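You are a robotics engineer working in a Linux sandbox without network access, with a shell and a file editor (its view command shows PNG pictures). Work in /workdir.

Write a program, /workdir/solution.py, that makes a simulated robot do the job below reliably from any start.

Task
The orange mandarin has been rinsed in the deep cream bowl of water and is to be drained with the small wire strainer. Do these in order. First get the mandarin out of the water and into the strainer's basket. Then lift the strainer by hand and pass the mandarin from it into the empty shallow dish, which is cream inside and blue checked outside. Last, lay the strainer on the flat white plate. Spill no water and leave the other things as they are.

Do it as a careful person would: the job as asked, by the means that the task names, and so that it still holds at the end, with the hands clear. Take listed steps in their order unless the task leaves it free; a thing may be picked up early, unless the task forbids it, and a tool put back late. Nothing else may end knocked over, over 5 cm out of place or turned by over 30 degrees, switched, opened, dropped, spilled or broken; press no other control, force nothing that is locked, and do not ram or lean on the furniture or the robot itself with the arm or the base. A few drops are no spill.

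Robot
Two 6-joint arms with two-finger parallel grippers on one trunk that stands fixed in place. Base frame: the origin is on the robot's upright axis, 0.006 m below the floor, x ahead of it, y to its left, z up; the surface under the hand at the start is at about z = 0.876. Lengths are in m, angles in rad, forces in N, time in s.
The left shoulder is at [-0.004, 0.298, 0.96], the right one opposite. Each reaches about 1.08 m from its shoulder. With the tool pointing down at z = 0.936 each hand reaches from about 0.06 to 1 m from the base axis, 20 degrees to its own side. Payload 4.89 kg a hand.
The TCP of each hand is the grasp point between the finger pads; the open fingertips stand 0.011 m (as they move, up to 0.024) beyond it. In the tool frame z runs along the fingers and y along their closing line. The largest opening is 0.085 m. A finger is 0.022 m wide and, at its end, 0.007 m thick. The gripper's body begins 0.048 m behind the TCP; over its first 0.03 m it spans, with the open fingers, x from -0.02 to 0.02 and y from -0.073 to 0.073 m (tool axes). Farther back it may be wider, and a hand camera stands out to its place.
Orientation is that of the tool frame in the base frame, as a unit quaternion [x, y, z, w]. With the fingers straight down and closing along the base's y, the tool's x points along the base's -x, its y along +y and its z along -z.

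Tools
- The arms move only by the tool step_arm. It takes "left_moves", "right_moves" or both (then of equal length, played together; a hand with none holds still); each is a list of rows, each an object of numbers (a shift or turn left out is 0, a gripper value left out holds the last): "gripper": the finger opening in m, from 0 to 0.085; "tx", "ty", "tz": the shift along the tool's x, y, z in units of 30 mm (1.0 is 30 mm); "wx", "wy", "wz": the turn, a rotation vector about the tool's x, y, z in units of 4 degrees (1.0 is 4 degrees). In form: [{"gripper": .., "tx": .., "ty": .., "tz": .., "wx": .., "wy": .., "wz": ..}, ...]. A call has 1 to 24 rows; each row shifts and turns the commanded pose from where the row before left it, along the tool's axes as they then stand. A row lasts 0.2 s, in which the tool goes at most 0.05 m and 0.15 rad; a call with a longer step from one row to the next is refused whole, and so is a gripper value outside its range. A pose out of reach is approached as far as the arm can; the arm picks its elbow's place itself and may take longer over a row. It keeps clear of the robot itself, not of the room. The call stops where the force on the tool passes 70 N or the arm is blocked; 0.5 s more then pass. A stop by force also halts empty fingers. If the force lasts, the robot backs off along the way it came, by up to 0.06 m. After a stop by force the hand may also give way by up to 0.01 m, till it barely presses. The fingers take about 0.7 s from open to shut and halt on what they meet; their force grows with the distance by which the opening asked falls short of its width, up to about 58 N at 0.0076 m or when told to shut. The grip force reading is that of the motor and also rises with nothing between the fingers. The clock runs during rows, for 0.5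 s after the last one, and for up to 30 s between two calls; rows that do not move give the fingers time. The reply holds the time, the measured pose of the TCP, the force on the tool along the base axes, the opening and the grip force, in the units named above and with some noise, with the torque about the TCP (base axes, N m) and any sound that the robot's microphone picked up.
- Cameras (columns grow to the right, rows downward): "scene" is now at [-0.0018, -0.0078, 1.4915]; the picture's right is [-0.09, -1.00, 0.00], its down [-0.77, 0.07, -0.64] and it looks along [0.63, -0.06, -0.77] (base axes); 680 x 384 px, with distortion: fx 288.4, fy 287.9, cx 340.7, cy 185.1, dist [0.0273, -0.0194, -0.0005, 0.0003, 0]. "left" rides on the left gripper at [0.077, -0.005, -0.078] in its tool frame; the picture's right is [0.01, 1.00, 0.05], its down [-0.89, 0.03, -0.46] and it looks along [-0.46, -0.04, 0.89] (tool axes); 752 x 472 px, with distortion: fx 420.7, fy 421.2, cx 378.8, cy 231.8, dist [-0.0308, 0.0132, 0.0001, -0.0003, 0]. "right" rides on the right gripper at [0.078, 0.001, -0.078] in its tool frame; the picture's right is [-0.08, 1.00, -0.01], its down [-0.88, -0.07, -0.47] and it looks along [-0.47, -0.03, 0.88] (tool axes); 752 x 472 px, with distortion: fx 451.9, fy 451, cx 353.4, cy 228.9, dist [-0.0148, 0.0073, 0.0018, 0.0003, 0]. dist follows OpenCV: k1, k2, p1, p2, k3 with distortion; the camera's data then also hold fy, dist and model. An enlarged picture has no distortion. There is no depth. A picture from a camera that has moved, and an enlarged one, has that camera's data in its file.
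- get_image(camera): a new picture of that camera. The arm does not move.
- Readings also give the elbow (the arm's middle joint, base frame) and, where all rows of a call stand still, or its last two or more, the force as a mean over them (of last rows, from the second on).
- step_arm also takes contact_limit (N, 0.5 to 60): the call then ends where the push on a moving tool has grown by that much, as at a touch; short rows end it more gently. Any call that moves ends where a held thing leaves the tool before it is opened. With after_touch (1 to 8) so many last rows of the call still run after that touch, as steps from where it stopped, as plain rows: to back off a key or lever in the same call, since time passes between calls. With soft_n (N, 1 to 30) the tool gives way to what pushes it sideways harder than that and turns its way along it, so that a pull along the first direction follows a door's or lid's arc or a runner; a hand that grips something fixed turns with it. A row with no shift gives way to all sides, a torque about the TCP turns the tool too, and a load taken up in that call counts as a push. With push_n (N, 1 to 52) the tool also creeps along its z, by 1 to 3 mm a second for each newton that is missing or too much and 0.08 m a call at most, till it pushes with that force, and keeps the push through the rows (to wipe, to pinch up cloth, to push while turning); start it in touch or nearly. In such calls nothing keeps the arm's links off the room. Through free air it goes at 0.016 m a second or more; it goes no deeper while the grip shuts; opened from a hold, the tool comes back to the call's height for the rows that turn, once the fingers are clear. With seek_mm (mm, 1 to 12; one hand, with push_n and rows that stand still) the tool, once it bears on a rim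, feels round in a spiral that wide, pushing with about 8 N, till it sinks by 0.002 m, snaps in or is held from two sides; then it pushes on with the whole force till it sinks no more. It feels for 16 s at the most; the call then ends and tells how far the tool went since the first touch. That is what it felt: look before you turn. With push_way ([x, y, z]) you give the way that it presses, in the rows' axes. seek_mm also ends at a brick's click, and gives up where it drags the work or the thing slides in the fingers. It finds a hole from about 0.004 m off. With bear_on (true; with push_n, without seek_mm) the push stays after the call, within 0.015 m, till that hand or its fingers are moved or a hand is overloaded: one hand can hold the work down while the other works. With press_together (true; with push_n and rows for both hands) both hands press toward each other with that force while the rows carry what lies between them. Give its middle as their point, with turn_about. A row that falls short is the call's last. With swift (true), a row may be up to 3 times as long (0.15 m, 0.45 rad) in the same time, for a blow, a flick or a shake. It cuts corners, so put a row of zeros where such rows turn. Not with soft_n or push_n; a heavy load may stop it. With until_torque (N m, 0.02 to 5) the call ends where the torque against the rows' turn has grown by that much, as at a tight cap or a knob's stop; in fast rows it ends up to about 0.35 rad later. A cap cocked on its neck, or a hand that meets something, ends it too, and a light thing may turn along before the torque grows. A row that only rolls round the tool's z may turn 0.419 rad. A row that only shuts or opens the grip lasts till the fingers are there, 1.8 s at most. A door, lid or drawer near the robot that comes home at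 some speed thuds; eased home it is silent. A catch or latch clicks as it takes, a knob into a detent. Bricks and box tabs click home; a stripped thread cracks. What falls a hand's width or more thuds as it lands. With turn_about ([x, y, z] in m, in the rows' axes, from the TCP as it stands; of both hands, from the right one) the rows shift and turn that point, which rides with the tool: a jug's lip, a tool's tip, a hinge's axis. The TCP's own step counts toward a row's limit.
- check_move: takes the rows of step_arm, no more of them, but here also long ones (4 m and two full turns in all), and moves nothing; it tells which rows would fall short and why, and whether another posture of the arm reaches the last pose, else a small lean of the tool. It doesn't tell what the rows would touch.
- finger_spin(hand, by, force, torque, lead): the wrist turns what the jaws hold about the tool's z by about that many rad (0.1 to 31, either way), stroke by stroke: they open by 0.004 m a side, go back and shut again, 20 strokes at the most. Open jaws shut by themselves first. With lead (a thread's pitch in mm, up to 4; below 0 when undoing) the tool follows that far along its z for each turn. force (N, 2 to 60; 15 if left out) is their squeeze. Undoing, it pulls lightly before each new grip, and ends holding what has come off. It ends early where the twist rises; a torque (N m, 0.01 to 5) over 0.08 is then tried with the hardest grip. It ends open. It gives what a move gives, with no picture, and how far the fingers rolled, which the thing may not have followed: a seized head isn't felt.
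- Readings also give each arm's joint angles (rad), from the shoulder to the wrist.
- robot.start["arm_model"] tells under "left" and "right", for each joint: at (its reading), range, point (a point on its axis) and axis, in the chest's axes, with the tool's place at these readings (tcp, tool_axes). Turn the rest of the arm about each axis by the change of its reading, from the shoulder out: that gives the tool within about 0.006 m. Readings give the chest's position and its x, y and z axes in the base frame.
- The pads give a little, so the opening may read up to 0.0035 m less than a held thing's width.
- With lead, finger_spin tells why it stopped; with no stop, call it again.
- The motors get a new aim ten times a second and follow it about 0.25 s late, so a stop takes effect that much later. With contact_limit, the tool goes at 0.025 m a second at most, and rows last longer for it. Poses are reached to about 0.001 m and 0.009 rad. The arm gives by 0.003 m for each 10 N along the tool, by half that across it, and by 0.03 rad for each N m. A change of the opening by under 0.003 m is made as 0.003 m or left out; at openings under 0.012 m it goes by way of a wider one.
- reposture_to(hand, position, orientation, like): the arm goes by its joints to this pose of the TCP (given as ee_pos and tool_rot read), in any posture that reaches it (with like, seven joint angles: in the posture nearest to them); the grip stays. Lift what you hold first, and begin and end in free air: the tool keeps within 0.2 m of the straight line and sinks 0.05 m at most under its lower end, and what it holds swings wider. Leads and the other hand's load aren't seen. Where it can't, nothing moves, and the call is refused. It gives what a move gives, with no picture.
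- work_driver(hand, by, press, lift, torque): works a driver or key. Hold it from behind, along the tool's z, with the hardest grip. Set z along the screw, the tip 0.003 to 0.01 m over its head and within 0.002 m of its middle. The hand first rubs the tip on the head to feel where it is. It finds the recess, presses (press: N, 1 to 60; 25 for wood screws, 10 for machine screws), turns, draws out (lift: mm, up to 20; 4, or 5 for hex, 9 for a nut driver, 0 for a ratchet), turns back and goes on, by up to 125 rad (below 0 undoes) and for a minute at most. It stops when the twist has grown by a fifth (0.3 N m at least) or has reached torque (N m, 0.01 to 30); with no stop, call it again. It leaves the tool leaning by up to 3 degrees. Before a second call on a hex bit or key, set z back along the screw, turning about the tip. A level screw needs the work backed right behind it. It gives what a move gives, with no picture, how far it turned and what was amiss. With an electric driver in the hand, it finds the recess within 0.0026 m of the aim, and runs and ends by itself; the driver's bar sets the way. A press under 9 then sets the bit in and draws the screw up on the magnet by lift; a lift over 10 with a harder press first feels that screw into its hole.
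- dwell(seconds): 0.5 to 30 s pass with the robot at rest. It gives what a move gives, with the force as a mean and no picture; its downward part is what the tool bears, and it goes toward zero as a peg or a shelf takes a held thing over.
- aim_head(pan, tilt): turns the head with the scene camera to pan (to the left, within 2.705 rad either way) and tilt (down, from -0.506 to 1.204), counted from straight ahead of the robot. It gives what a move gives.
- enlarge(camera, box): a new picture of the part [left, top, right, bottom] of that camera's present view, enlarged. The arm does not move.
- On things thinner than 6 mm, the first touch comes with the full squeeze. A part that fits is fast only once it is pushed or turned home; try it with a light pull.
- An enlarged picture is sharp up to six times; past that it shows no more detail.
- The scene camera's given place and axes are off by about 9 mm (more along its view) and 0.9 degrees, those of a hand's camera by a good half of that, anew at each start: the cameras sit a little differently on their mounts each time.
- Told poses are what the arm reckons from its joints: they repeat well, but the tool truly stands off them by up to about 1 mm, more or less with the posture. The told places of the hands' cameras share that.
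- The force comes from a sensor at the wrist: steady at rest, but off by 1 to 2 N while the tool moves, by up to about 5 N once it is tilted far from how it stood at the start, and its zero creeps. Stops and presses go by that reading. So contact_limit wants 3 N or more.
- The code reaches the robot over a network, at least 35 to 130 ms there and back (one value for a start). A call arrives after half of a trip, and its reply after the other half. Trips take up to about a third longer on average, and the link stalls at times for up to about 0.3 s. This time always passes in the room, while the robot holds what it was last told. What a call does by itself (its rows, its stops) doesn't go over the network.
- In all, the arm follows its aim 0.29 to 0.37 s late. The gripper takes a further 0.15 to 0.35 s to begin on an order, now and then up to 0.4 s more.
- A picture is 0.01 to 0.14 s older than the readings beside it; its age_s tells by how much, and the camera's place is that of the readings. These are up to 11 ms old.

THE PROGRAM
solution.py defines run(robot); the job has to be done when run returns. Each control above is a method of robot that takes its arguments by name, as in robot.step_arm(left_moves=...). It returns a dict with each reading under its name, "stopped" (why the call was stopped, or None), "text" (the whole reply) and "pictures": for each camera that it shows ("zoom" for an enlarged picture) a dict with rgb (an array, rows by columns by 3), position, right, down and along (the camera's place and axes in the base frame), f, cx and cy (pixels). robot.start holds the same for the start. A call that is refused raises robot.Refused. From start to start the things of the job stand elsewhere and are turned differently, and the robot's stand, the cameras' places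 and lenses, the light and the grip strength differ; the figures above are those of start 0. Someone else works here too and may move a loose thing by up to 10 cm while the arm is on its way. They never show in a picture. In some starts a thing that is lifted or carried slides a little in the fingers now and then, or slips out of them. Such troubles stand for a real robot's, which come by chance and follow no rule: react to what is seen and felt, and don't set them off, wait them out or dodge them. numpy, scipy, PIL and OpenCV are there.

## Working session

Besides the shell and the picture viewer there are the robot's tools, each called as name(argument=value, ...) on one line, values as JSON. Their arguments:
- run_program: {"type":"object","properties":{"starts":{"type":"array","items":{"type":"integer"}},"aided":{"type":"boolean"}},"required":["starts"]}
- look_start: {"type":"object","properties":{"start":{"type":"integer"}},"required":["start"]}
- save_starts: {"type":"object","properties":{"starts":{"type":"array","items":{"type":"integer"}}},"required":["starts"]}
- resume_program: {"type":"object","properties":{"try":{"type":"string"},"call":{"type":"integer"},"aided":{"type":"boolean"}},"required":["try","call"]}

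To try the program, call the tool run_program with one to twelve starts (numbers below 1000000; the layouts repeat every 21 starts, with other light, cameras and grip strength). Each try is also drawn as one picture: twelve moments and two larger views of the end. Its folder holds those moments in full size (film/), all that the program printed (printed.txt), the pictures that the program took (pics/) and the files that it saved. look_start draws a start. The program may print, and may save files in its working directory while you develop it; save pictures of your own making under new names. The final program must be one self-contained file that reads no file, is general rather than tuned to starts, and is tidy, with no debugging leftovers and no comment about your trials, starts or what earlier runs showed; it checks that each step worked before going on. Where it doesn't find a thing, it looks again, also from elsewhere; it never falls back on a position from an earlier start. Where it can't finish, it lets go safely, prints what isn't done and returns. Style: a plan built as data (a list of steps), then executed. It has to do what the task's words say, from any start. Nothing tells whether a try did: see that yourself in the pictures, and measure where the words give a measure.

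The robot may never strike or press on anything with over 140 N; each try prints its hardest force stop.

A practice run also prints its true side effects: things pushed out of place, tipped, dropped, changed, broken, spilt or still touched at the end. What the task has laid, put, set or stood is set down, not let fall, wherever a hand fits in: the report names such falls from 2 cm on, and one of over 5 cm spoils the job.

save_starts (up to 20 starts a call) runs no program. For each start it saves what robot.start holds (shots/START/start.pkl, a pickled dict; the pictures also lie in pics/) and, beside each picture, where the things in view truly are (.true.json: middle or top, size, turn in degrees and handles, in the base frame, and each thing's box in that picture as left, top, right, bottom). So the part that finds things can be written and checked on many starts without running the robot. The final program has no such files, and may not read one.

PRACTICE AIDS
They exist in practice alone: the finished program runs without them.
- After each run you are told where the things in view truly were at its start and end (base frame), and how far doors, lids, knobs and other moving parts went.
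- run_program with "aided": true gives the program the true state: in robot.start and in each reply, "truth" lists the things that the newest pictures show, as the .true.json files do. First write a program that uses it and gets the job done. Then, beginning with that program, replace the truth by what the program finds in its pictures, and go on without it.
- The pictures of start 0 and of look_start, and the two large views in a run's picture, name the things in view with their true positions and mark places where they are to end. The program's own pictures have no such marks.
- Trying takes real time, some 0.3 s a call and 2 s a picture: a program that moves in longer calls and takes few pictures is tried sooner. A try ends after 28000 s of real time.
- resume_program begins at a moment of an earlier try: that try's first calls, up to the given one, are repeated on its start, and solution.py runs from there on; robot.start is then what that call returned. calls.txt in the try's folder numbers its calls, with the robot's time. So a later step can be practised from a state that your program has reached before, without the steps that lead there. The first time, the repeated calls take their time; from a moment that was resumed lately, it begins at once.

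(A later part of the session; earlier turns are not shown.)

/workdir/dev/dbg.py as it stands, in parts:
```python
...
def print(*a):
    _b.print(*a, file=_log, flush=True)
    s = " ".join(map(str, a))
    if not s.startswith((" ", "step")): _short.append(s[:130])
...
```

```bash
cd /workdir; cat > dev/ga.py <<'E'
import json,sys,glob,collections
R=[json.loads(l) for l in open(glob.glob('/workdir/runs/%s*/g.txt'%sys.argv[1])[0])]
C=collections.defaultdict(lambda:[0,0])
for k,style,step,depth,T,a,b,m in R:
    ev=bool(a[3] or b[3] or a[0]<T-.5 or a[1]>depth*3.3+7)
    if ev: print(k,style,step,depth,T,a[:3],a[3][10:17],a[4],b[:3],b[3][10:17],m)
    for key in (style,('s',step),('d',depth)): C[key][0]+=ev; C[key][1]+=1
print(len(R),dict(C)); print([r[4]+r[3] for r in R[::10]])
E
python3 dev/ga.py 018
```

```text
3 move 4.5 3.5 56.39 [56.8, 0.0, 1.9]  row 2  [-0.3, 1.1, 0.3] [56.8, 0.0, 1.3]  [[0.493, 0.228, 0.9]]
4 move 4.5 3.5 52.59 [54.3, 7.4, 2.1]  row 2  [0.5, 0.0, 0.0] [53.9, 5.5, 1.3]  [[0.493, 0.228, 0.9]]
12 limit 12.0 1.2 54.01 [57.2, 0.1, 2.0]  row 1  [-0.5, 0.3, 0.0] [54.3, 0.5, 1.3]  [[0.493, 0.226, 0.9]]
13 soft 3.2 1.2 52.51 [52.8, 1.9, 2.0]  row 1  [-0.6, -0.2, 0.3] [52.8, 1.7, 1.3]  [[0.493, 0.226, 0.9]]
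15 soft 6.0 1.2 51.85 [52.4, 2.1, 1.9]  row 1  [-0.6, 0.5, 0.3] [52.4, 1.9, 1.3]  [[0.493, 0.226, 0.9]]
19 soft 3.2 1.2 50.93 [51.7, 1.3, 1.9]  row 1  [0.5, 0.3, 0.3] [51.7, 1.0, 1.3]  [[0.493, 0.226, 0.9]]
20 move 6.0 2.2 49.24 [51.7, 0.0, 2.0]  row 2  [0.3, -0.7, 0.1] [49.9, 4.8, 1.3]  [[0.493, 0.226, 0.9]]
25 move 6.0 3.5 47.84 [49.3, 4.7, 2.5]  row 2  [0.1, -0.3, 1.2] [49.3, 4.2, 1.3]  [[0.493, 0.225, 0.9]]
29 soft 3.2 2.2 47.51 [46.4, 0.1, 1.9]  [-0.5, 0.1, 0.3] [50.4, 1.2, 0.5]  row 1  [[0.492, 0.225, 0.9]]
36 move 6.0 1.2 48.31 [49.5, 2.9, 2.0]  row 2  [-0.2, 0.0, 0.3] [49.5, 2.6, 1.3]  [[0.492, 0.224, 0.9]]
40 soft 6.0 1.2 48.67 [52.8, 0.1, 2.1]  row 1  [0.0, 0.3, -0.3] [49.5, 2.0, 1.3]  [[0.492, 0.224, 0.9]]
49 limit 6.0 2.2 46.21 [47.5, 23.2, 2.7]  [0.2, 0.5, 0.3] [49.9, 1.7, 0.8]  row 2  [[0.492, 0.224, 0.9]]
51 soft 12.0 2.2 45.56 [47.3, 5.4, 2.3]  row 1  [-0.6, 0.0, 0.8] [47.3, 6.1, 1.4]  [[0.492, 0.224, 0.9]]
54 limit 3.2 1.2 47.32 [51.3, 0.1, 1.5]  [0.1, 0.2, -0.1] [48.4, 2.2, 0.6]  row 1  [[0.492, 0.224, 0.9]]
58 pure 6.0 1.2 47.11 [46.4, 29.6, 2.2]  row 1  [-0.5, 0.7, 1.3] [48.0, 2.3, 1.3]  [[0.492, 0.224, 0.9]]
59 move 6.0 3.5 44.53 [47.5, 10.1, 2.6]  row 2  [-0.3, -0.5, 0.2] [46.4, 10.2, 1.3]  [[0.492, 0.224, 0.9]]
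64 move 6.0 1.2 47.23 [50.4, 0.0, 2.3]  row 2  [0.1, -0.5, 0.8] [48.0, 1.8, 1.3]  [[0.491, 0.224, 0.9]]
67 move 6.0 1.2 46.66 [48.0, 11.5, 2.1]  row 2  [-0.5, -1.1, -0.4] [47.5, 3.2, 1.3]  [[0.491, 0.224, 0.9]]
80 move 3.2 2.2 45.44 [49.3, 0.1, 2.4]  row 2  [0.1, -0.3, -0.3] [46.9, 5.3, 1.3]  [[0.491, 0.224, 0.9]]
83 move 6.0 2.2 45.2 [51.3, 1.7, 2.1]  row 2  [-1.0, 0.0, -0.3] [46.4, 5.0, 1.3]  [[0.491, 0.224, 0.9]]
85 move 3.2 2.2 45.67 [47.5, 0.1, 1.7]  [-0.7, -0.3, -0.3] [47.5, 0.0, 0.5]  row 1  [[0.49, 0.224, 0.9]]
86 limit 3.2 1.2 44.17 [45.5, 5.3, 2.7]  row 1  [-0.8, 0.2, 0.0] [45.5, 5.2, 1.3]  [[0.49, 0.224, 0.9]]
91 soft 6.0 2.2 43.89 [46.0, 5.7, 2.5]  row 1  [-1.5, -0.1, 0.2] [45.5, 5.4, 1.4]  row 3  [[0.49, 0.224, 0.9]]
94 limit 3.2 2.2 43.31 [44.9, 4.9, 2.0]  row 1  [-0.8, 0.3, -0.1] [45.1, 6.4, 1.3]  [[0.49, 0.224, 0.9]]
110 pure 6.0 1.2 43.69 [53.7, 0.1, 1.9]  row 1  [0.2, -0.1, -0.5] [44.9, 3.7, 1.3]  [[0.49, 0.223, 0.9]]
113 soft 12.0 3.5 42.37 [44.4, 8.8, 2.4]  row 1  [0.5, -0.6, -0.1] [44.0, 5.3, 1.3]  [[0.49, 0.223, 0.9]]
115 move 6.0 2.2 41.93 [43.6, 5.7, 2.2]  row 2  [0.3, 0.4, -0.4] [43.6, 6.0, 1.3]  [[0.49, 0.223, 0.9]]
116 limit 6.0 2.2 41.81 [44.9, 5.4, 2.4]  row 1  [0.3, 1.0, 0.4] [43.6, 6.0, 1.3]  [[0.49, 0.223, 0.9]]
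117 pure 6.0 1.2 42.68 [50.8, 1.9, 2.0]  row 1  [0.6, 0.3, -0.6] [44.0, 4.0, 2.0]  [[0.49, 0.223, 0.9]]
118 limit 3.2 2.2 41.93 [44.0, 6.8, 1.9]  row 1  [0.2, 0.5, -0.9] [43.1, 4.0, 1.8]  row 3  [[0.49, 0.223, 0.9]]
134 limit 3.2 2.2 42.09 [44.4, 6.7, 1.8]  row 1  [-0.2, 0.0, -0.3] [51.7, 0.0, 1.6]  row 3  [[0.49, 0.223, 0.9]]
137 limit 12.0 1.2 43.42 [47.5, 0.1, 1.8]  row 1  [-0.3, -0.1, -0.4] [44.4, 2.9, 1.3]  [[0.489, 0.223, 0.9]]
144 soft 6.0 1.2 42.8 [44.0, 4.5, 2.2]  row 1  [-0.5, 0.7, -0.7] [44.0, 3.7, 1.3]  [[0.489, 0.223, 0.9]]
145 limit 3.2 2.2 41.96 [51.7, 0.0, 1.8]  row 1  [-0.4, 0.8, -0.8] [43.6, 4.9, 1.3]  [[0.489, 0.223, 0.9]]
147 soft 3.2 1.2 42.46 [52.4, 0.0, 1.5]  [0.3, 0.9, -0.1] [44.9, 7.9, 0.6]  row 1  [[0.489, 0.223, 0.9]]
151 pure 3.2 2.2 42.01 [43.1, 18.3, 1.6]  [0.0, 0.5, 2.0] [44.0, 7.0, 0.5]  row 1  [[0.489, 0.223, 0.9]]
152 move 3.2 1.2 43.2 [42.0, 31.8, 1.8]  [0.3, 0.3, 0.5] [47.3, 1.4, 0.6]  row 1  [[0.489, 0.223, 0.9]]
164 limit 12.0 1.2 43.48 [43.6, 0.7, 2.1]  row 1  [0.0, 0.3, -0.1] [44.4, 2.8, 1.3]  [[0.489, 0.223, 0.9]]
168 limit 3.2 2.2 41.71 [42.5, 30.7, 1.1]  [-0.1, 0.1, 0.8] [44.9, 10.3, 0.9]  row 3  [[0.489, 0.223, 0.9]]
170 pure 3.2 2.2 42.53 [44.9, 7.8, 1.9]  row 1  [-0.2, 0.7, 0.6] [44.0, 3.9, 1.3]  [[0.489, 0.223, 0.9]]
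171 pure 3.2 2.2 41.74 [44.4, 9.0, 2.0]  row 1  [-0.7, 0.6, 0.8] [43.1, 8.1, 1.4]  [[0.489, 0.223, 0.9]]
180 pure 12.0 1.2 43.51 [46.9, 0.1, 1.9]  row 1  [-0.8, 0.2, 0.3] [44.4, 2.6, 1.3]  [[0.489, 0.223, 0.9]]
186 soft 3.2 1.2 42.58 [44.4, 6.1, 1.9]  row 1  [-0.3, 0.3, 0.1] [50.8, 2.2, 1.3]  row 3  [[0.489, 0.223, 0.9]]
189 pure 6.0 1.2 43.13 [52.8, 1.3, 1.8]  row 1  [-0.6, 1.1, -0.5] [44.0, 3.8, 1.3]  [[0.489, 0.223, 0.9]]
191 soft 12.0 2.2 42.2 [44.0, 6.0, 2.3]  row 1  [0.2, 0.5, 0.7] [44.0, 5.6, 1.3]  [[0.489, 0.223, 0.9]]
196 soft 6.0 2.2 43.19 [42.0, 34.8, 1.1]  [0.3, 0.6, 1.0] [45.1, 1.5, 0.7]  row 2  [[0.489, 0.223, 0.9]]
212 pure 3.2 1.2 43.02 [53.2, 1.1, 1.6]  [-0.5, 0.6, -0.1] [44.4, 4.4, 0.5]  row 1  [[0.489, 0.223, 0.9]]
217 limit 3.2 1.2 43.78 [46.9, 0.0, 1.6]  [-1.0, 0.3, -0.6] [44.4, 2.6, 0.5]  row 1  [[0.489, 0.222, 0.9]]
218 move 3.2 1.2 43.59 [44.4, 2.2, 2.0]  row 2  [-0.3, -0.2, 0.0] [44.4, 2.2, 1.4]  [[0.489, 0.222, 0.9]]
221 soft 6.0 1.2 43.47 [42.0, 36.0, 1.1]  [-0.4, -0.4, 4.1] [45.5, 0.1, 0.9]  row 3  [[0.489, 0.222, 0.9]]
222 pure 3.2 1.2 41.97 [44.9, 10.4, 2.0]  row 1  [-1.4, 0.4, 0.0] [43.6, 7.1, 1.3]  [[0.489, 0.222, 0.9]]
229 move 3.2 1.2 43.54 [45.5, 0.1, 2.0]  row 2  [-0.9, 0.7, -0.1] [44.0, 4.1, 1.3]  [[0.489, 0.222, 0.9]]
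238 limit 6.0 2.2 42.31 [44.0, 5.5, 2.0]  row 1  [0.1, 0.5, -0.2] [42.0, 39.0, 1.8]  row 3  [[0.489, 0.221, 0.9]]
243 limit 12.0 1.2 43.61 [45.5, 0.1, 1.9]  row 1  [0.0, 0.3, 0.0] [44.0, 4.7, 1.3]  [[0.489, 0.221, 0.9]]
248 pure 12.0 1.2 43.43 [45.5, 0.1, 2.1]  row 1  [-0.4, 0.1, -0.5] [44.0, 4.6, 1.4]  [[0.489, 0.221, 0.9]]
250 soft 3.2 2.2 42.59 [43.6, 3.3, 2.0]  row 1  [0.4, 0.4, 0.0] [44.0, 4.4, 1.5]  [[0.489, 0.221, 0.9]]
256 limit 6.0 1.2 43.66 [44.4, 1.8, 1.7]  row 1  [0.7, -0.5, -0.4] [44.4, 1.8, 1.3]  [[0.489, 0.221, 0.9]]
259 pure 3.2 2.2 42.46 [45.1, 0.2, 2.1]  [-0.3, -0.8, -0.5] [44.4, 8.7, 1.2]  row 3  [[0.489, 0.22, 0.9]]
260 {'soft': [15, 66], ('s', 6.0): [22, 96], ('d', 2.2): [23, 71], 'pure': [12, 52], ('s', 12.0): [9, 72], ('d', 1.2): [30, 89], ('d', 3.5): [5, 100], 'move': [15, 80], ('s', 4.5): [2, 25], 'limit': [16, 62], ('s', 3.2): [25, 67]}
[60.5, 55.74, 51.440000000000005, 48.080000000000005, 49.870000000000005, 46.940000000000005, 47.91, 48.34, 47.64, 46.36, 45.3, 44.89, 43.83, 44.56, 44.07, 44.39, 43.84, 44.730000000000004, 44.71, 44.51, 44.25, 44.3, 44.36, 45.02, 53.19, 44.790000000000006]
```

```bash
cd /workdir/dev; ls; cat build.sh; wc -l p*.py dbg.py; cat /workdir/solution.py | head -120
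```

```text
V.py
base.py
build.sh
cams.pkl
data.py
dbg.py
e1.py
e2.py
e3.py
e4.py
ed.py
f1.py
f2.py
f3.py
f4.py
f5.py
f6.py
g1.py
g2.py
g3.py
g4.py
g5.py
g6.py
ga.py
grips.py
mont.py
p1_geom.py
p2_shapes.py
p3_view.py
p4_find.py
p5_hand.py
p6_job.py
pv.py
cd /workdir/dev; cat p1_geom.py p2_shapes.py p3_view.py p4_find.py p5_hand.py p6_job.py > V.py
if [ "$1" = final ]; then cp V.py ../solution.py; else cat V.py dbg.py > ../solution.py; fi; python3 -c "import V"
   68 p1_geom.py
   70 p2_shapes.py
  141 p3_view.py
  195 p4_find.py
  178 p5_hand.py
  631 p6_job.py
    9 pv.py
   60 dbg.py
 1352 total
import numpy as np, json
def run(robot):
    h='left' if robot.start['left_ee_pos'][2]<1.0 else 'right'
    st={'t':robot.start['t']}; f=open('g.txt','w'); rng=np.random.default_rng(1)
    robot.get_image(camera=h)
    def go(rows,**kw):
        r=robot.step_arm(**{h+'_moves':rows},**kw); dt=r['t']-st['t']; st['t']=r['t']; st['r']=r
        return [round(r[h+'_grip_width']*1e3,1),r[h+'_grasp_force'],round(dt,1),(r['stopped'] or '')[:60],r[h+'_force']]
    W=60.5; ev=0
    for k in range(260):
        step=float(rng.choice([3.2,6,12])); depth=float(rng.choice([1.2,2.2,3.5])); style=str(rng.choice(['pure','move','limit','soft']))
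        step=max(step,depth+1); T=W-depth
        go([{'gripper':(T+step)/1e3}])
        g={'gripper':T/1e3}
        if style=='pure': a=go([g])
        elif style=='move': a=go([dict(g,tx=.005),{'tx':-.005}])
        elif style=='limit': a=go([g],contact_limit=10)
        else: a=go([g],soft_n=10)
        b=go([{}]*3)
        m=[t['centre'] for t in st['r']['truth'] if t['name']=='mandarin']
        print(json.dumps([k,style,step,depth,round(T,2),a,b,m]),file=f,flush=True)
        W=T+b[1]/3.2+.2 if b[1]>.5 else T-.3
        if W<35: break
    robot.get_image(camera=h)
    f.close()
```

```bash
cd /workdir/dev; cat p6_job.py
```

```text
# ---------------------------------------------------------------- the job

ROUGH_LEVEL = 0.87      # the counter's height is only roughly known until it has been touched
HEADROOM = 0.115        # hands and loads cross the counter at this height, above the mugs
GRIP_POINT = np.array([-0.072, 0, -0.001])
FRUIT_IN_HAND = np.array([0, 0, 0.01])
HANDLE_OPENING, FRUIT_OPENING = 0.04, 0.077
COMPASS = np.arange(0, 360, 15) * DEG

# hover is where the hand takes its last look, way the tool poses of the action itself.
Option = namedtuple("Option", "cost hand hover way")


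def cheapest(options, what):
    best = min(options, key=lambda option: option.cost, default=None)
    if best is None or not np.isfinite(best.cost):
        raise Setback(f"{what} is out of reach")
    return best


def least_cost(options):
    return min((option.cost for option in options), default=np.inf)


def handle_grasp(lean, skew=0.0):
    """Tool pose in the strainer's frame: across the handle, leaning toward its end, the camera over the basket."""
    depth = 0.011 + 0.006 * abs(np.sin(lean))
    return (shift(*GRIP_POINT) @ turn(HANDLE_SLOPE * Y) @ turn(skew * Z) @ turn(-lean * Y) @ turn(np.pi * X)
            @ shift(z=-depth))


class Job:
    def __init__(self, robot):
        self.link = Link(robot)
        self.hands = [Hand(self.link, side) for side in HANDS]
        self.hand = self.hands[0]
        self.calibrated = self.level_felt = False
        self.level = ROUGH_LEVEL
        self.clutter = Clutter()
        self.things = {}
        self.mandarin_in = None

    # ---- moving

    def cross(self, hand, goal):
        hull = hand.hull()
        hang = -min((hull @ pose[2, :3]).min() for pose in (hand.tool, goal))
        near = apart(place(hand.tool), place(goal)) < 0.025 and np.linalg.norm(turn_between(hand.tool, goal)) < 0.3
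        way = [goal] if near else hand.arm.route(hand.tool, goal, self.level + HEADROOM + hang)
        hand.move(way, CAREFUL if hand.load else BRISK)

    def park(self, hand):
        goal = shift(*PARKING[hand.side], ROUGH_LEVEL + 0.33) @ FINGERS_DOWN
        if np.linalg.norm(place(hand.tool) - place(goal)) > 0.02:
            self.cross(hand, goal)

    def go(self, hand, goal):
        """Take a hand to a pose, with the other one out of its way."""
        for other in self.hands:
            if other is not hand:
                self.park(other)
        self.hand = hand
        self.cross(hand, goal)

    def rise(self, height, pace=CAREFUL):
        self.hand.move([shift(z=height) @ self.hand.tool], pace)

    def rate(self, hand, hover, way, hull, heights, extra=0.0):
        """An option with its cost: the arm's strain, and how hand and wrist crowd other things."""
        cost = hand.arm.strain([shift(z=0.07) @ hover, hover, *way]) + extra
        if np.isfinite(cost):
            for pose in way[::4] + way[-1:]:
                wrists = hand.arm.posture(pose)[2][:, None] + circle(0.045, 4)[:, 0] - 0.06 * Z
                points = np.concatenate([transform(pose, hull), wrists.reshape(-1, 3)])
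                cost += self.clutter.risk(heights, points - self.level * Z) / (len(way[::4]) + 1)
        return Option(cost, hand, hover, way)

    # ---- looking

    def viewpoint(self, hands, point, distance):
        options = []
        for hand in hands:
            bearing = np.arctan2(*(point - hand.arm.base)[1::-1])
            for yaw, lean in itertools.product(COMPASS[::2], np.array([0, 15, 30]) * DEG):
                facing = turn(bearing * Z) @ turn(-lean * Y) @ turn(yaw * Z) @ FINGERS_DOWN
                pose = shift(*point) @ facing @ shift(*-place(hand.mount) - distance * hand.gaze)
                effort = 0.2 * np.linalg.norm(turn_between(hand.tool, pose)) + apart(place(hand.tool), place(pose))
                beyond = 20 * max(0, pose[0, 3] - 0.7)
                options.append(Option(hand.arm.strain([pose]) + effort + beyond + lean, hand, pose, []))
        return cheapest(options, "the viewpoint")

    def note_mandarin(self, view, sighting):
        """Work out from a sighting what the mandarin lies in, and where."""
        def rest_in(name):
            if name == "strainer":
                return transform(self.things[name], FRUIT_SEAT), 0.016
            vessel = VESSELS[name]
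            return place(self.things[name]) + (FRUIT_HALF_HEIGHT + vessel.floor - vessel.height) * Z, vessel.radius - 0.015

        def outside(name):
            rest, room = rest_in(name)
            return apart(sighting.at_height(rest[2]), rest) - room

        height, self.mandarin_in = self.level + FRUIT_HALF_HEIGHT, None
        self.things.setdefault("bowl", shift(*sighting.at_height(height)[:2], self.level + VESSELS["bowl"].height))
        for name in ("strainer", *VESSELS):
            if name in self.things and outside(name) < 0.1:
                self.spot(view, name)
                if outside(name) < 0:
                    height, self.mandarin_in = rest_in(name)[0][2], name
                    break
        self.things["mandarin"] = shift(*sighting.at_height(height))

    def spot(self, view, name, anywhere=False):
        """Look for a thing in a picture, near its last place or anywhere; tells whether it was found."""
        guess = None if anywhere else self.things.get(name)
        region = WORK_AREA if guess is None else around(place(guess), 0.14)
        if name == "mandarin":
            sighting = find_mandarin(view, self.level + 0.035)
            if sighting:
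                self.note_mandarin(view, sighting)
            return sighting is not None
        sightings, clear = orange_sightings(view), view.clear.copy()
        for sighting in sightings:
            view.hide(sighting.hull)
        if name == "strainer":
            fit = find_strainer(view, region, self.level, guess)
        else:
            fit = find_vessel(view, name, region, self.level, guess)
        view.clear = clear
        if fit:
            self.things[name] = fit.pose
        return fit is not None

    def head_views(self, first_y=0.0):
        """Enlarged pictures of overlapping parts of the counter, beginning nearest to first_y."""
        whole = View(self.link.picture("scene"))
        self.clutter.add(whole, self.level, self.things)
        for middle in sorted((-0.3, 0.03, 0.36), key=lambda y: abs(y - first_y)):
            corners = whole.project(list(itertools.product((0.3, 1.0), (middle - 0.3, middle + 0.3), [self.level])))
            box = [*np.maximum(corners.min(0), 0), *np.minimum(corners.max(0), np.array(whole.rgb.shape[1::-1]) - 1)]
            yield View(self.link.picture("scene", box))

    def search_views(self, name):
        """Pictures from ever other places: the head's, the head's past parked arms, then the hands' from above."""
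        last_y = self.things[name][1, 3] if name in self.things else 0.0
        yield from self.head_views(last_y)
        if self.hand.load:
            for aside in (-0.12, 0.24):
                self.cross(self.hand, shift(-0.03, aside if self.hand.side == "right" else -aside, 0.06) @ self.hand.tool)
                yield self.hand_view()
                yield from self.head_views(last_y)
            return
        self.park(self.hand)
        yield from self.head_views(last_y)
        for x, y in sorted(itertools.product((0.48, 0.76), (-0.35, 0.0, 0.35)), key=lambda p: abs(p[1] - last_y)):
            option = self.viewpoint(self.hands, np.array([x, y, self.level]), 0.45)
            self.go(option.hand, option.hover)
            yield self.hand_view()

    def search(self, name):
        if not any(self.spot(view, name, anywhere=True) for view in self.search_views(name)):
            self.things.pop(name, None)
            raise Setback(f"the {name} is nowhere to be seen")

    def hand_view(self):
        view = self.hand.view()
        if self.holding("strainer"):
            self.measure_strainer_grip(view)
            view.hide(view.project(transform(self.hand.tool @ self.hand.load.pose, BASKET_BODY)))
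        elif self.holding("mandarin"):
            self.check_fruit_grip(view)
        return view

    def inspect(self, name, hands=None):
        """Measure a thing from above with an empty hand; returns the picture."""
        for _ in range(4):
            if name not in self.things:
                self.search(name)
            target = transform(self.things[name], -0.045 * X if name == "strainer" else 0 * X)
            option = self.viewpoint(hands or self.hands, target, 0.36 if name == "plate" else 0.31)
            self.go(option.hand, option.hover)
            view, before = self.hand_view(), place(self.things[name])
            self.clutter.add(view, self.level, self.things)
            if not self.spot(view, name):
                self.search(name)
            elif apart(before, place(self.things[name])) < 0.06:
                return view
        raise Setback(f"the {name} can't be made out from above")

    def still_there(self, name):
        """Whether a new picture from the hand confirms a thing's place; None if it doesn't show the thing."""
        view, before = self.hand_view(), self.things[name]
        if not self.spot(view, name):
            return None
        now = self.things[name]
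        return bool(apart(place(before), place(now)) < 0.007 and abs(wrap(heading(now) - heading(before))) < 8 * DEG)

    def close_in(self, name, options):
        """Hover at the best option for a thing, following the thing if it has moved; returns that option."""
        for _ in range(5):
            rated = options()
            best = cheapest(rated, f"the {name}")
            self.go(best.hand, best.hover)
            confirmed = self.still_there(name)
            if confirmed:
                return cheapest([options()[[option is best for option in rated].index(True)]], f"the {name}")
            if confirmed is None:
                self.rise(0.1)
                if not self.spot(self.hand_view(), name):
                    self.search(name)
        raise Setback(f"the {name} isn't where it was seen")

    # ---- what the hand holds

    def holding(self, name):
        return self.hand.load is not None and self.hand.load.name == name

    def lost(self, name):
        self.things[name] = self.hand.tool @ self.hand.load.pose
        self.hand.load = None
        return Setback(f"the {name} is no longer in the hand")

    def check_fruit_grip(self, view):
        hand = self.hand
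        if hand.squeeze < 1.5 and not self.shows_orange(view, place(hand.tool @ hand.load.pose)):
            raise self.lost("mandarin")

    def measure_strainer_grip(self, view):
        """Between flat pads the handle can only slide and pitch; see how it sits now."""
        hand = self.hand
        if hand.opening < 0.004:
            raise self.lost("strainer")
        guess = hand.tool @ hand.load.pose @ shift(*GRIP_POINT)
        spread = (0.008, 0.001, 0.002, 0.03, 0.15, 0.03, 0.003)
        fits = []
        for slide, pitch in itertools.product((0, 0.01, -0.01), (0, 0.2)):
            fits.append(fit_outline(view, STRAINER - GRIP_POINT, guess @ shift(slide) @ turn(pitch * Y), spread))
            if fits[0].support > 0.85:
                break
        fit = best_fit(fits)
        if fit:
            grip = inverse(hand.tool) @ fit.pose @ shift(*-GRIP_POINT)
            if np.linalg.norm(place(grip) - place(hand.load.pose)) > 0.003:
                hand.load = hand.load._replace(pose=grip)

    @staticmethod
    def shows_orange(view, centre):
        """Whether the picture is orange where a mandarin at that place would be; None if it is out of view."""
        pixels = view.project(centre + np.concatenate([circle(r, 12)[:, 0] for r in (0.018, 0.023)])
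                              @ view.camera[:3, :3].T)
        shown = view.shows(pixels)
        return bool(view.sample(view.orange, pixels)[shown].mean() > 0.5) if shown.sum() > 1 else None

    # ---- ways of doing each thing

    def fruit_grasps(self, hand):
        centre, heights = place(self.things["mandarin"]), self.clutter.heights(self.things)
        bearing = np.arctan2(*(centre - hand.arm.base)[1::-1])
        hull, options = np.concatenate(hand_parts(FRUIT_OPENING)), []
        if self.mandarin_in:
            off_middle = (centre - place(self.things[self.mandarin_in]))[:2]
            heights[self.clutter.distances(place(self.things[self.mandarin_in])) < 0.11] = 0
        for yaw, lean in itertools.product(COMPASS, (0, 12 * DEG)):
            grasp = shift(*centre) @ turn(bearing * Z) @ turn(-lean * Y) @ turn(yaw * Z) @ FINGERS_DOWN @ shift(*-FRUIT_IN_HAND)
            to_wall = 100 * abs(grasp[:2, 1] @ off_middle) if self.mandarin_in else 0
            options.append(self.rate(hand, grasp @ shift(z=-0.085), [grasp], hull, heights, 8 * lean + to_wall))
        return options

    def seatings(self, hand, middle):
        """Ways to set the mandarin, held at middle in the tool's frame, into the basket."""
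        strainer, heights = self.things["strainer"], self.clutter.heights(self.things)
        over_rim = max(FRUIT_SEAT[2], fingertip_reach(2 * FRUIT_RADIUS) - middle[2] + 0.003)
        upright = np.cross(Z, strainer[2, :3])
        hull, options = np.concatenate(hand_parts(FRUIT_OPENING)), []
        for yaw, share in itertools.product(COMPASS, (0, 1)):
            seat = (strainer @ shift(z=over_rim) @ turn(share * upright) @ turn(yaw * Z) @ FINGERS_DOWN @ shift(*-middle))
            askew = (0.5 + 2 * share) * np.sin(yaw) ** 2 + share
            options.append(self.rate(hand, shift(z=0.05) @ seat @ shift(-0.02), [seat], hull, heights, askew))
        return options

    def handle_grasps(self, hand, leans, favourite):
        strainer, heights = self.things["strainer"], self.clutter.heights(self.things)
        unrolled = strainer @ turn(-np.arctan2(strainer[2, 1], strainer[2, 2]) * X)
        hull, options = np.concatenate(hand_parts(HANDLE_OPENING)), []
        for lean, skew in itertools.product(leans, (0, -8, 8, -16, 16)):
            grasp = unrolled @ handle_grasp(lean * DEG, skew * DEG)
            options.append(self.rate(hand, grasp @ shift(z=-0.06), [grasp], hull, heights,
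                                     0.05 * abs(lean - favourite) + 0.25 * abs(skew)))
        return options

    def pourings(self, hand, grip):
        """Ways to tip the basket over its nose, skimming the dish's floor, with the strainer held at grip."""
        dish, heights = VESSELS["dish"], self.clutter.heights(self.things)
        centre = place(self.things["dish"]) - dish.height * Z
        heights[heights == dish.height] = 0
        hull = np.concatenate(hand_parts(0.018) + [transform(grip, STRAINER_BODY)])
        way = []
        for tilt in np.arange(20, 81, 5) * DEG:
            tool = shift(-0.014) @ turn(tilt * Y) @ inverse(grip)
            points = transform(tool, hull)
            surface = np.interp(np.hypot(points[:, 0], points[:, 1]), (0.033, dish.radius), (dish.floor, dish.height))
< truncated lines 303-306 >
... Z) for yaw in COMPASS):
            hemmed_in = np.mean(self.clutter.lookup(heights, transform(spin, np.outer((0.09, 0.12, 0.16), X))) != 0)
            options.append(self.rate(hand, spin @ hover, [spin @ pose for pose in way], hull, heights, 0.6 * hemmed_in))
        return options

    def layings(self, hand, grip):
        """Ways to lay the strainer across the plate: the basket in its hollow, the handle on its rim."""
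        plate, heights = VESSELS["plate"], self.clutter.heights(self.things)
        centre = place(self.things["plate"]) + (plate.floor - plate.height) * Z
        heights[heights == plate.height] = 0
        hull = np.concatenate(hand_parts(HANDLE_OPENING) + [transform(grip, STRAINER_BODY)])
        rests = [shift(*centre) @ turn(yaw * Z) @ shift(0.04, 0, 0.038) @ turn(-9.5 * DEG * Y) @ inverse(grip)
                 for yaw in COMPASS]
        return [self.rate(hand, shift(z=0.11) @ rest, [rest], hull, heights) for rest in rests]

    def nearest_turn(self, options):
        """Favour the options that the loaded hand reaches with little turning."""
        roll = self.hand.arm.posture(self.hand.tool)[1]
        return [o._replace(cost=o.cost + 0.15 * abs(self.hand.arm.posture(o.hover)[1] - roll)) for o in options]

    # ---- handling the strainer

    def grip_handle(self, options):
        self.hand.set_opening(HANDLE_OPENING)
        option = self.close_in("strainer", options)
        hand, grasp = option.hand, option.way[0]
        hand.move([grasp @ shift(z=-0.04), grasp], SLOW, contact_limit=5)
        if not self.still_there("strainer"):
            raise Setback("the handle isn't between the fingers")
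        hand.play([{"gripper": float(opening)} for opening in np.arange(HANDLE_OPENING - 0.004, 0.013, -0.004)])
        hand.set_opening(0)
        if not 0.008 < hand.opening < 0.026:
            raise Setback("the fingers missed the handle")
        held = inverse(hand.tool) @ self.things.pop("strainer") @ shift(*GRIP_POINT)
        pitch = np.arctan2(held[2, 0], held[0, 0])
        squared = shift(held[0, 3], 0, held[2, 3]) @ turn(np.pi * X) @ turn(pitch * Y) @ shift(*-GRIP_POINT)
        hand.load = Load("strainer", squared, STRAINER_BODY)
        self.rise(0.025, SLOW)

    def set_down(self, rest):
        """Lower the load toward the tool pose at which it should rest, and let go where it touches."""
        hand, name = self.hand, self.hand.load.name
        hand.move([shift(z=0.09) @ rest], CAREFUL)
        hand.move([shift(z=0.02) @ rest], SLOW, contact_limit=4)
        hand.lower_to_touch(shift(z=-0.008) @ rest)
        self.things[name], hand.load = hand.tool @ hand.load.pose, None
        self.let_go(HANDLE_OPENING if name == "strainer" else FRUIT_OPENING)

    def let_go(self, opening):
        hand = self.hand
        hand.play([{"gripper": float(value)} for value in np.arange(hand.opening + 0.003, opening, 0.004)])
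        hand.set_opening(opening)
        hand.move([hand.tool @ shift(z=-0.03)], SLOW)
        self.rise(0.05)

    def set_on_counter(self, taker):
        """Set the load down on a bare stretch where the taker can grasp it."""
        hand, load = self.hand, self.hand.load
        clutter = Clutter()
        clutter.add(View(self.link.picture("scene")), self.level, {})
        heights = clutter.heights(self.things)
        spots = clutter.cells[::8, ::8][clutter.room(heights)[::8, ::8] > 0.07]
        heights = ndimage.maximum_filter(np.abs(heights), 13)
        hull = np.concatenate(hand_parts(HANDLE_OPENING) + [transform(load.pose, load.body)])
        posture = shift(0.045) @ STRAINER_LYING if load.name == "strainer" else shift(z=FRUIT_HALF_HEIGHT)
        middle = np.mean([place(pose) for name, pose in self.things.items() if name != "plate"], 0)
        options = []
        for spot, yaw in itertools.product(sorted(spots, key=lambda p: apart(p, middle))[:24], COMPASS[::2]):
            lying = shift(*spot[:2], self.level) @ turn(yaw * Z) @ posture
            rest, regrasp = lying @ inverse(load.pose), lying @ handle_grasp(20 * DEG)
            onward = taker.arm.strain([shift(z=0.13) @ regrasp, regrasp])
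            options.append(self.rate(hand, shift(z=0.11) @ rest, [rest], hull, heights, 2 * onward))
        option = cheapest(self.nearest_turn(options), "a bare stretch of the counter")
        self.go(hand, option.hover)
        self.hand_view()
        self.set_down(option.way[0] @ load.pose @ inverse(hand.load.pose))

    # ---- the steps

    def get_ready(self):
        self.link.call("aim_head", pan=0.0, tilt=0.82)
        for hand in self.hands:
            hand.set_opening(0.085)
            self.park(hand)
            for _ in range(3):
                if hand.calibrate():
                    break
                hand.move([shift(0.02, -0.15 * hand.tool[1, 3], -0.03) @ hand.tool], BRISK)
            else:
                raise Setback(f"the {hand.side} camera doesn't show the fingers clearly")
        self.calibrated = True

    def survey(self):
        missing = ["strainer", "dish", "plate", "mandarin"]
        for view in self.head_views(-0.3):
            missing = [name for name in missing if not self.spot(view, name, anywhere=True)]
        for name in missing:
            self.search(name)

    def touch_counter(self):
        clutter = Clutter()
        clutter.add(View(self.link.picture("scene")), self.level, {})
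        merit = np.minimum(clutter.room(clutter.heights(self.things)), 0.13)
        merit -= 0.1 * clutter.distances(place(self.things["bowl"]))
        spot = clutter.cells[np.unravel_index(merit.argmax(), merit.shape)]
        pose = shift(*spot[:2], ROUGH_LEVEL + fingertip_reach(0.018)) @ FINGERS_DOWN
        hand = min(self.hands, key=lambda h: apart(h.arm.base, spot))
        hand.set_opening(0.018)
        self.go(hand, shift(z=HEADROOM) @ pose)
        hand.move([shift(z=0.025) @ pose], SLOW, contact_limit=4)
        if not hand.lower_to_touch(shift(z=-0.03) @ pose):
            raise Setback("the counter wasn't felt")
        level = hand.tool[2, 3] - fingertip_reach(hand.opening)
        self.things = {name: shift(z=level - self.level) @ pose for name, pose in self.things.items()}
        self.level, self.level_felt = level, True
        self.rise(0.06)

    def take_mandarin(self):
        def whole_cost(hand):
            return least_cost(self.fruit_grasps(hand)) + least_cost(self.seatings(hand, FRUIT_IN_HAND))

        self.free_hand()
        self.inspect("strainer")
        if "mandarin" not in self.things:
            self.search("mandarin")
        hand = min(self.hands, key=whole_cost)
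        hand.set_opening(FRUIT_OPENING)
        self.inspect("mandarin", [hand])
        grasp = self.close_in("mandarin", lambda: self.fruit_grasps(hand)).way[0]
        if hand.follow([grasp @ shift(z=-0.06), grasp], SLOW, contact_limit=4):
            if np.linalg.norm(place(hand.tool) - place(grasp)) > 0.006:
                raise Setback("the fingers met something before they were round the mandarin")
            self.rise(0.001, SLOW)
        for opening in np.arange(2 * FRUIT_RADIUS + 0.0055, 0.038, -0.003):
            hand.set_opening(opening)
            if hand.squeeze > 4:
                break
        else:
            raise Setback("the fingers missed the mandarin")
        hand.load = Load("mandarin", inverse(hand.tool) @ self.things.pop("mandarin"), FRUIT_BODY)
        self.rise(0.06, SLOW)

    def seat_mandarin(self):
        hand = self.hand
        seat = self.close_in("strainer", lambda: self.nearest_turn(self.seatings(hand, place(hand.load.pose)))).way[0]
        hand.move([shift(z=0.035) @ seat, shift(z=0.016) @ seat], SLOW, contact_limit=4)
        if self.still_there("strainer") is False:
            raise Setback("the basket isn't under the mandarin")
        hand.lower_to_touch(seat)
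        self.things["mandarin"], hand.load = shift(*place(hand.tool @ hand.load.pose)), None
        self.let_go(FRUIT_OPENING)

    def lift_strainer(self):
        def grasps(hand):
            return self.handle_grasps(hand, (25, 30, 35, 40), 35)

        def whole_cost(hand):
            best = min(grasps(hand), key=lambda option: option.cost)
            grip = inverse(best.way[0]) @ self.things["strainer"]
            return best.cost + least_cost(self.pourings(hand, grip)) + min(least_cost(self.layings(hand, grip)), 5)

        hand = min(self.hands, key=whole_cost)
        if hand is not self.hand:
            self.inspect("strainer", [hand])
        self.grip_handle(lambda: grasps(hand))
        self.things.pop("mandarin", None)

    def tip_mandarin(self):
        hand = self.hand
        option = self.close_in("dish", lambda: self.nearest_turn(self.pourings(hand, hand.load.pose)))
        if not self.mandarin_in_lifted_basket():
            raise Setback("the mandarin has left the basket on the way")
        first = option.way[0]
        hand.move([shift(z=0.09) @ first, shift(z=0.05) @ first], GENTLE)
        if self.still_there("dish") is False:
            raise Setback("the dish isn't under the basket")
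        hand.move([shift(z=0.012) @ first], SLOW, contact_limit=4)
        if not hand.lower_to_touch(shift(z=-0.012) @ first):
            raise Setback("the floor of the dish wasn't felt")
        error = hand.tool[2, 3] - first[2, 3]
        way = [shift(z=error + 0.003) @ pose for pose in option.way]
        hand.move(way[:1], SLOW)
        hand.follow(way, Pace(0.005, 0.025), contact_limit=8)
        hand.move([shift(z=0.06) @ hand.tool], SLOW)
        beside = min((option.hover @ shift(y=y) for y in (-0.12, 0.12)), key=lambda pose: hand.arm.strain([pose]))
        hand.move([option.hover, beside], CAREFUL)

    def ready_strainer(self):
        """Get the strainer into a hand that reaches the plate, by way of the counter."""
        if self.strainer_can_reach_plate():
            return
        taker = self.plate_hand()
        if self.holding("strainer"):
            self.set_on_counter(taker)
        self.inspect("strainer", [taker])
        self.grip_handle(lambda: self.handle_grasps(taker, (-10, 0, 10, 20, 30), 20))

    def lay_strainer(self):
        hand = self.hand
        self.set_down(self.close_in("plate", lambda: self.nearest_turn(self.layings(hand, hand.load.pose))).way[0])

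    def withdraw(self):
        for hand in self.hands:
            self.park(hand)

    # ---- their checks

    def cameras_ready(self):
        return self.calibrated

    def things_found(self):
        return all(name in self.things for name in ("mandarin", "strainer", *VESSELS))

    def counter_felt(self):
        return self.level_felt

    def mandarin_in_hand(self):
        if self.holding("mandarin"):
            self.hand_view()
        return self.holding("mandarin")

    def mandarin_in_basket(self):
        self.free_hand_of("strainer")
        return not self.hand.load and self.spot(self.inspect("strainer"), "mandarin") and self.mandarin_in == "strainer"

    def mandarin_in_lifted_basket(self):
        if not self.holding("strainer"):
            return False
        view = self.hand.view()
        self.measure_strainer_grip(view)
        seat = transform(self.hand.tool @ self.hand.load.pose, FRUIT_SEAT)
        seen = self.shows_orange(view, seat)
        return self.shows_orange(View(self.link.picture("scene")), seat) if seen is None else seen

    def mandarin_in_dish(self):
        if self.mandarin_in_lifted_basket():
            return False
        views = itertools.chain([self.hand_view()], self.search_views("dish"))
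        return any(self.spot(view, "mandarin") for view in views) and self.mandarin_in == "dish"

    def plate_hand(self):
        if "plate" not in self.things:
            self.search("plate")
        return min(self.hands, key=lambda hand: apart(hand.arm.base, place(self.things["plate"])))

    def strainer_can_reach_plate(self):
        if not self.holding("strainer"):
            return False
        self.hand_view()
        bearable = np.inf if self.hand is self.plate_hand() else 3
        return least_cost(self.layings(self.hand, self.hand.load.pose)) < bearable

    def strainer_on_plate(self):
        return not self.hand.load and self.spot(self.inspect("plate"), "strainer") and apart(
            transform(self.things["strainer"], -0.04 * X), place(self.things["plate"])) < 0.04

    def hands_clear(self):
        return all(hand.tool[2, 3] > self.level + 2 * HEADROOM for hand in self.hands)

    # ---- after a setback

    def back_off(self):
        """Get the hand up into free air, keeping only what it is known to hold."""
        hand = self.hand
        if not hand.load and hand.squeeze > 2:
            hand.set_opening(hand.opening + 0.02)
        height = self.level + HEADROOM - transform(hand.tool, hand.hull())[:, 2].min()
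        if height > 0:
            self.rise(height, GENTLE)

    def free_hand_of(self, name):
        if self.holding(name):
            self.free_hand()

    def free_hand(self):
        if self.hand.load:
            self.set_on_counter(self.hand)


# ---------------------------------------------------------------- the plan

Step = namedtuple("Step", "name act check")

PLAN = [
    Step("get ready", Job.get_ready, Job.cameras_ready),
    Step("find the things", Job.survey, Job.things_found),
    Step("feel the height of the counter", Job.touch_counter, Job.counter_felt),
    Step("take the mandarin", Job.take_mandarin, Job.mandarin_in_hand),
    Step("set the mandarin in the basket", Job.seat_mandarin, Job.mandarin_in_basket),
    Step("lift the strainer", Job.lift_strainer, Job.mandarin_in_lifted_basket),
    Step("tip the mandarin into the dish", Job.tip_mandarin, Job.mandarin_in_dish),
    Step("take the strainer in a hand that reaches the plate", Job.ready_strainer, Job.strainer_can_reach_plate),
    Step("lay the strainer on the plate", Job.lay_strainer, Job.strainer_on_plate),
    Step("withdraw the hands", Job.withdraw, Job.hands_clear),
]
MAX_SETBACKS = 8


def attempt(action, job):
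    """Run an action or a check; a setback is reported and counts as failure."""
    try:
        return action(job)
    except Setback as setback:
        print(f"Setback: {setback}")
        return False


def run(robot):
    job = Job(robot)
    index = setbacks = 0
    while index < len(PLAN) and setbacks < MAX_SETBACKS:
        step = PLAN[index]
        print(f"step: {step.name}")
        if attempt(step.act, job) is False:
            attempt(Job.back_off, job)
        if not attempt(step.check, job):
            setbacks += 1
            # Go on after the latest step whose result still holds.
            index = next((i for i in reversed(range(index)) if attempt(PLAN[i].check, job)), -1)
        index += 1
    if index == len(PLAN):
        print("Done.")
        return
    for action in (Job.back_off, Job.free_hand, Job.withdraw):
        attempt(action, job)
    print("Not done: " + "; ".join(step.name for step in PLAN[index:-1]))
```

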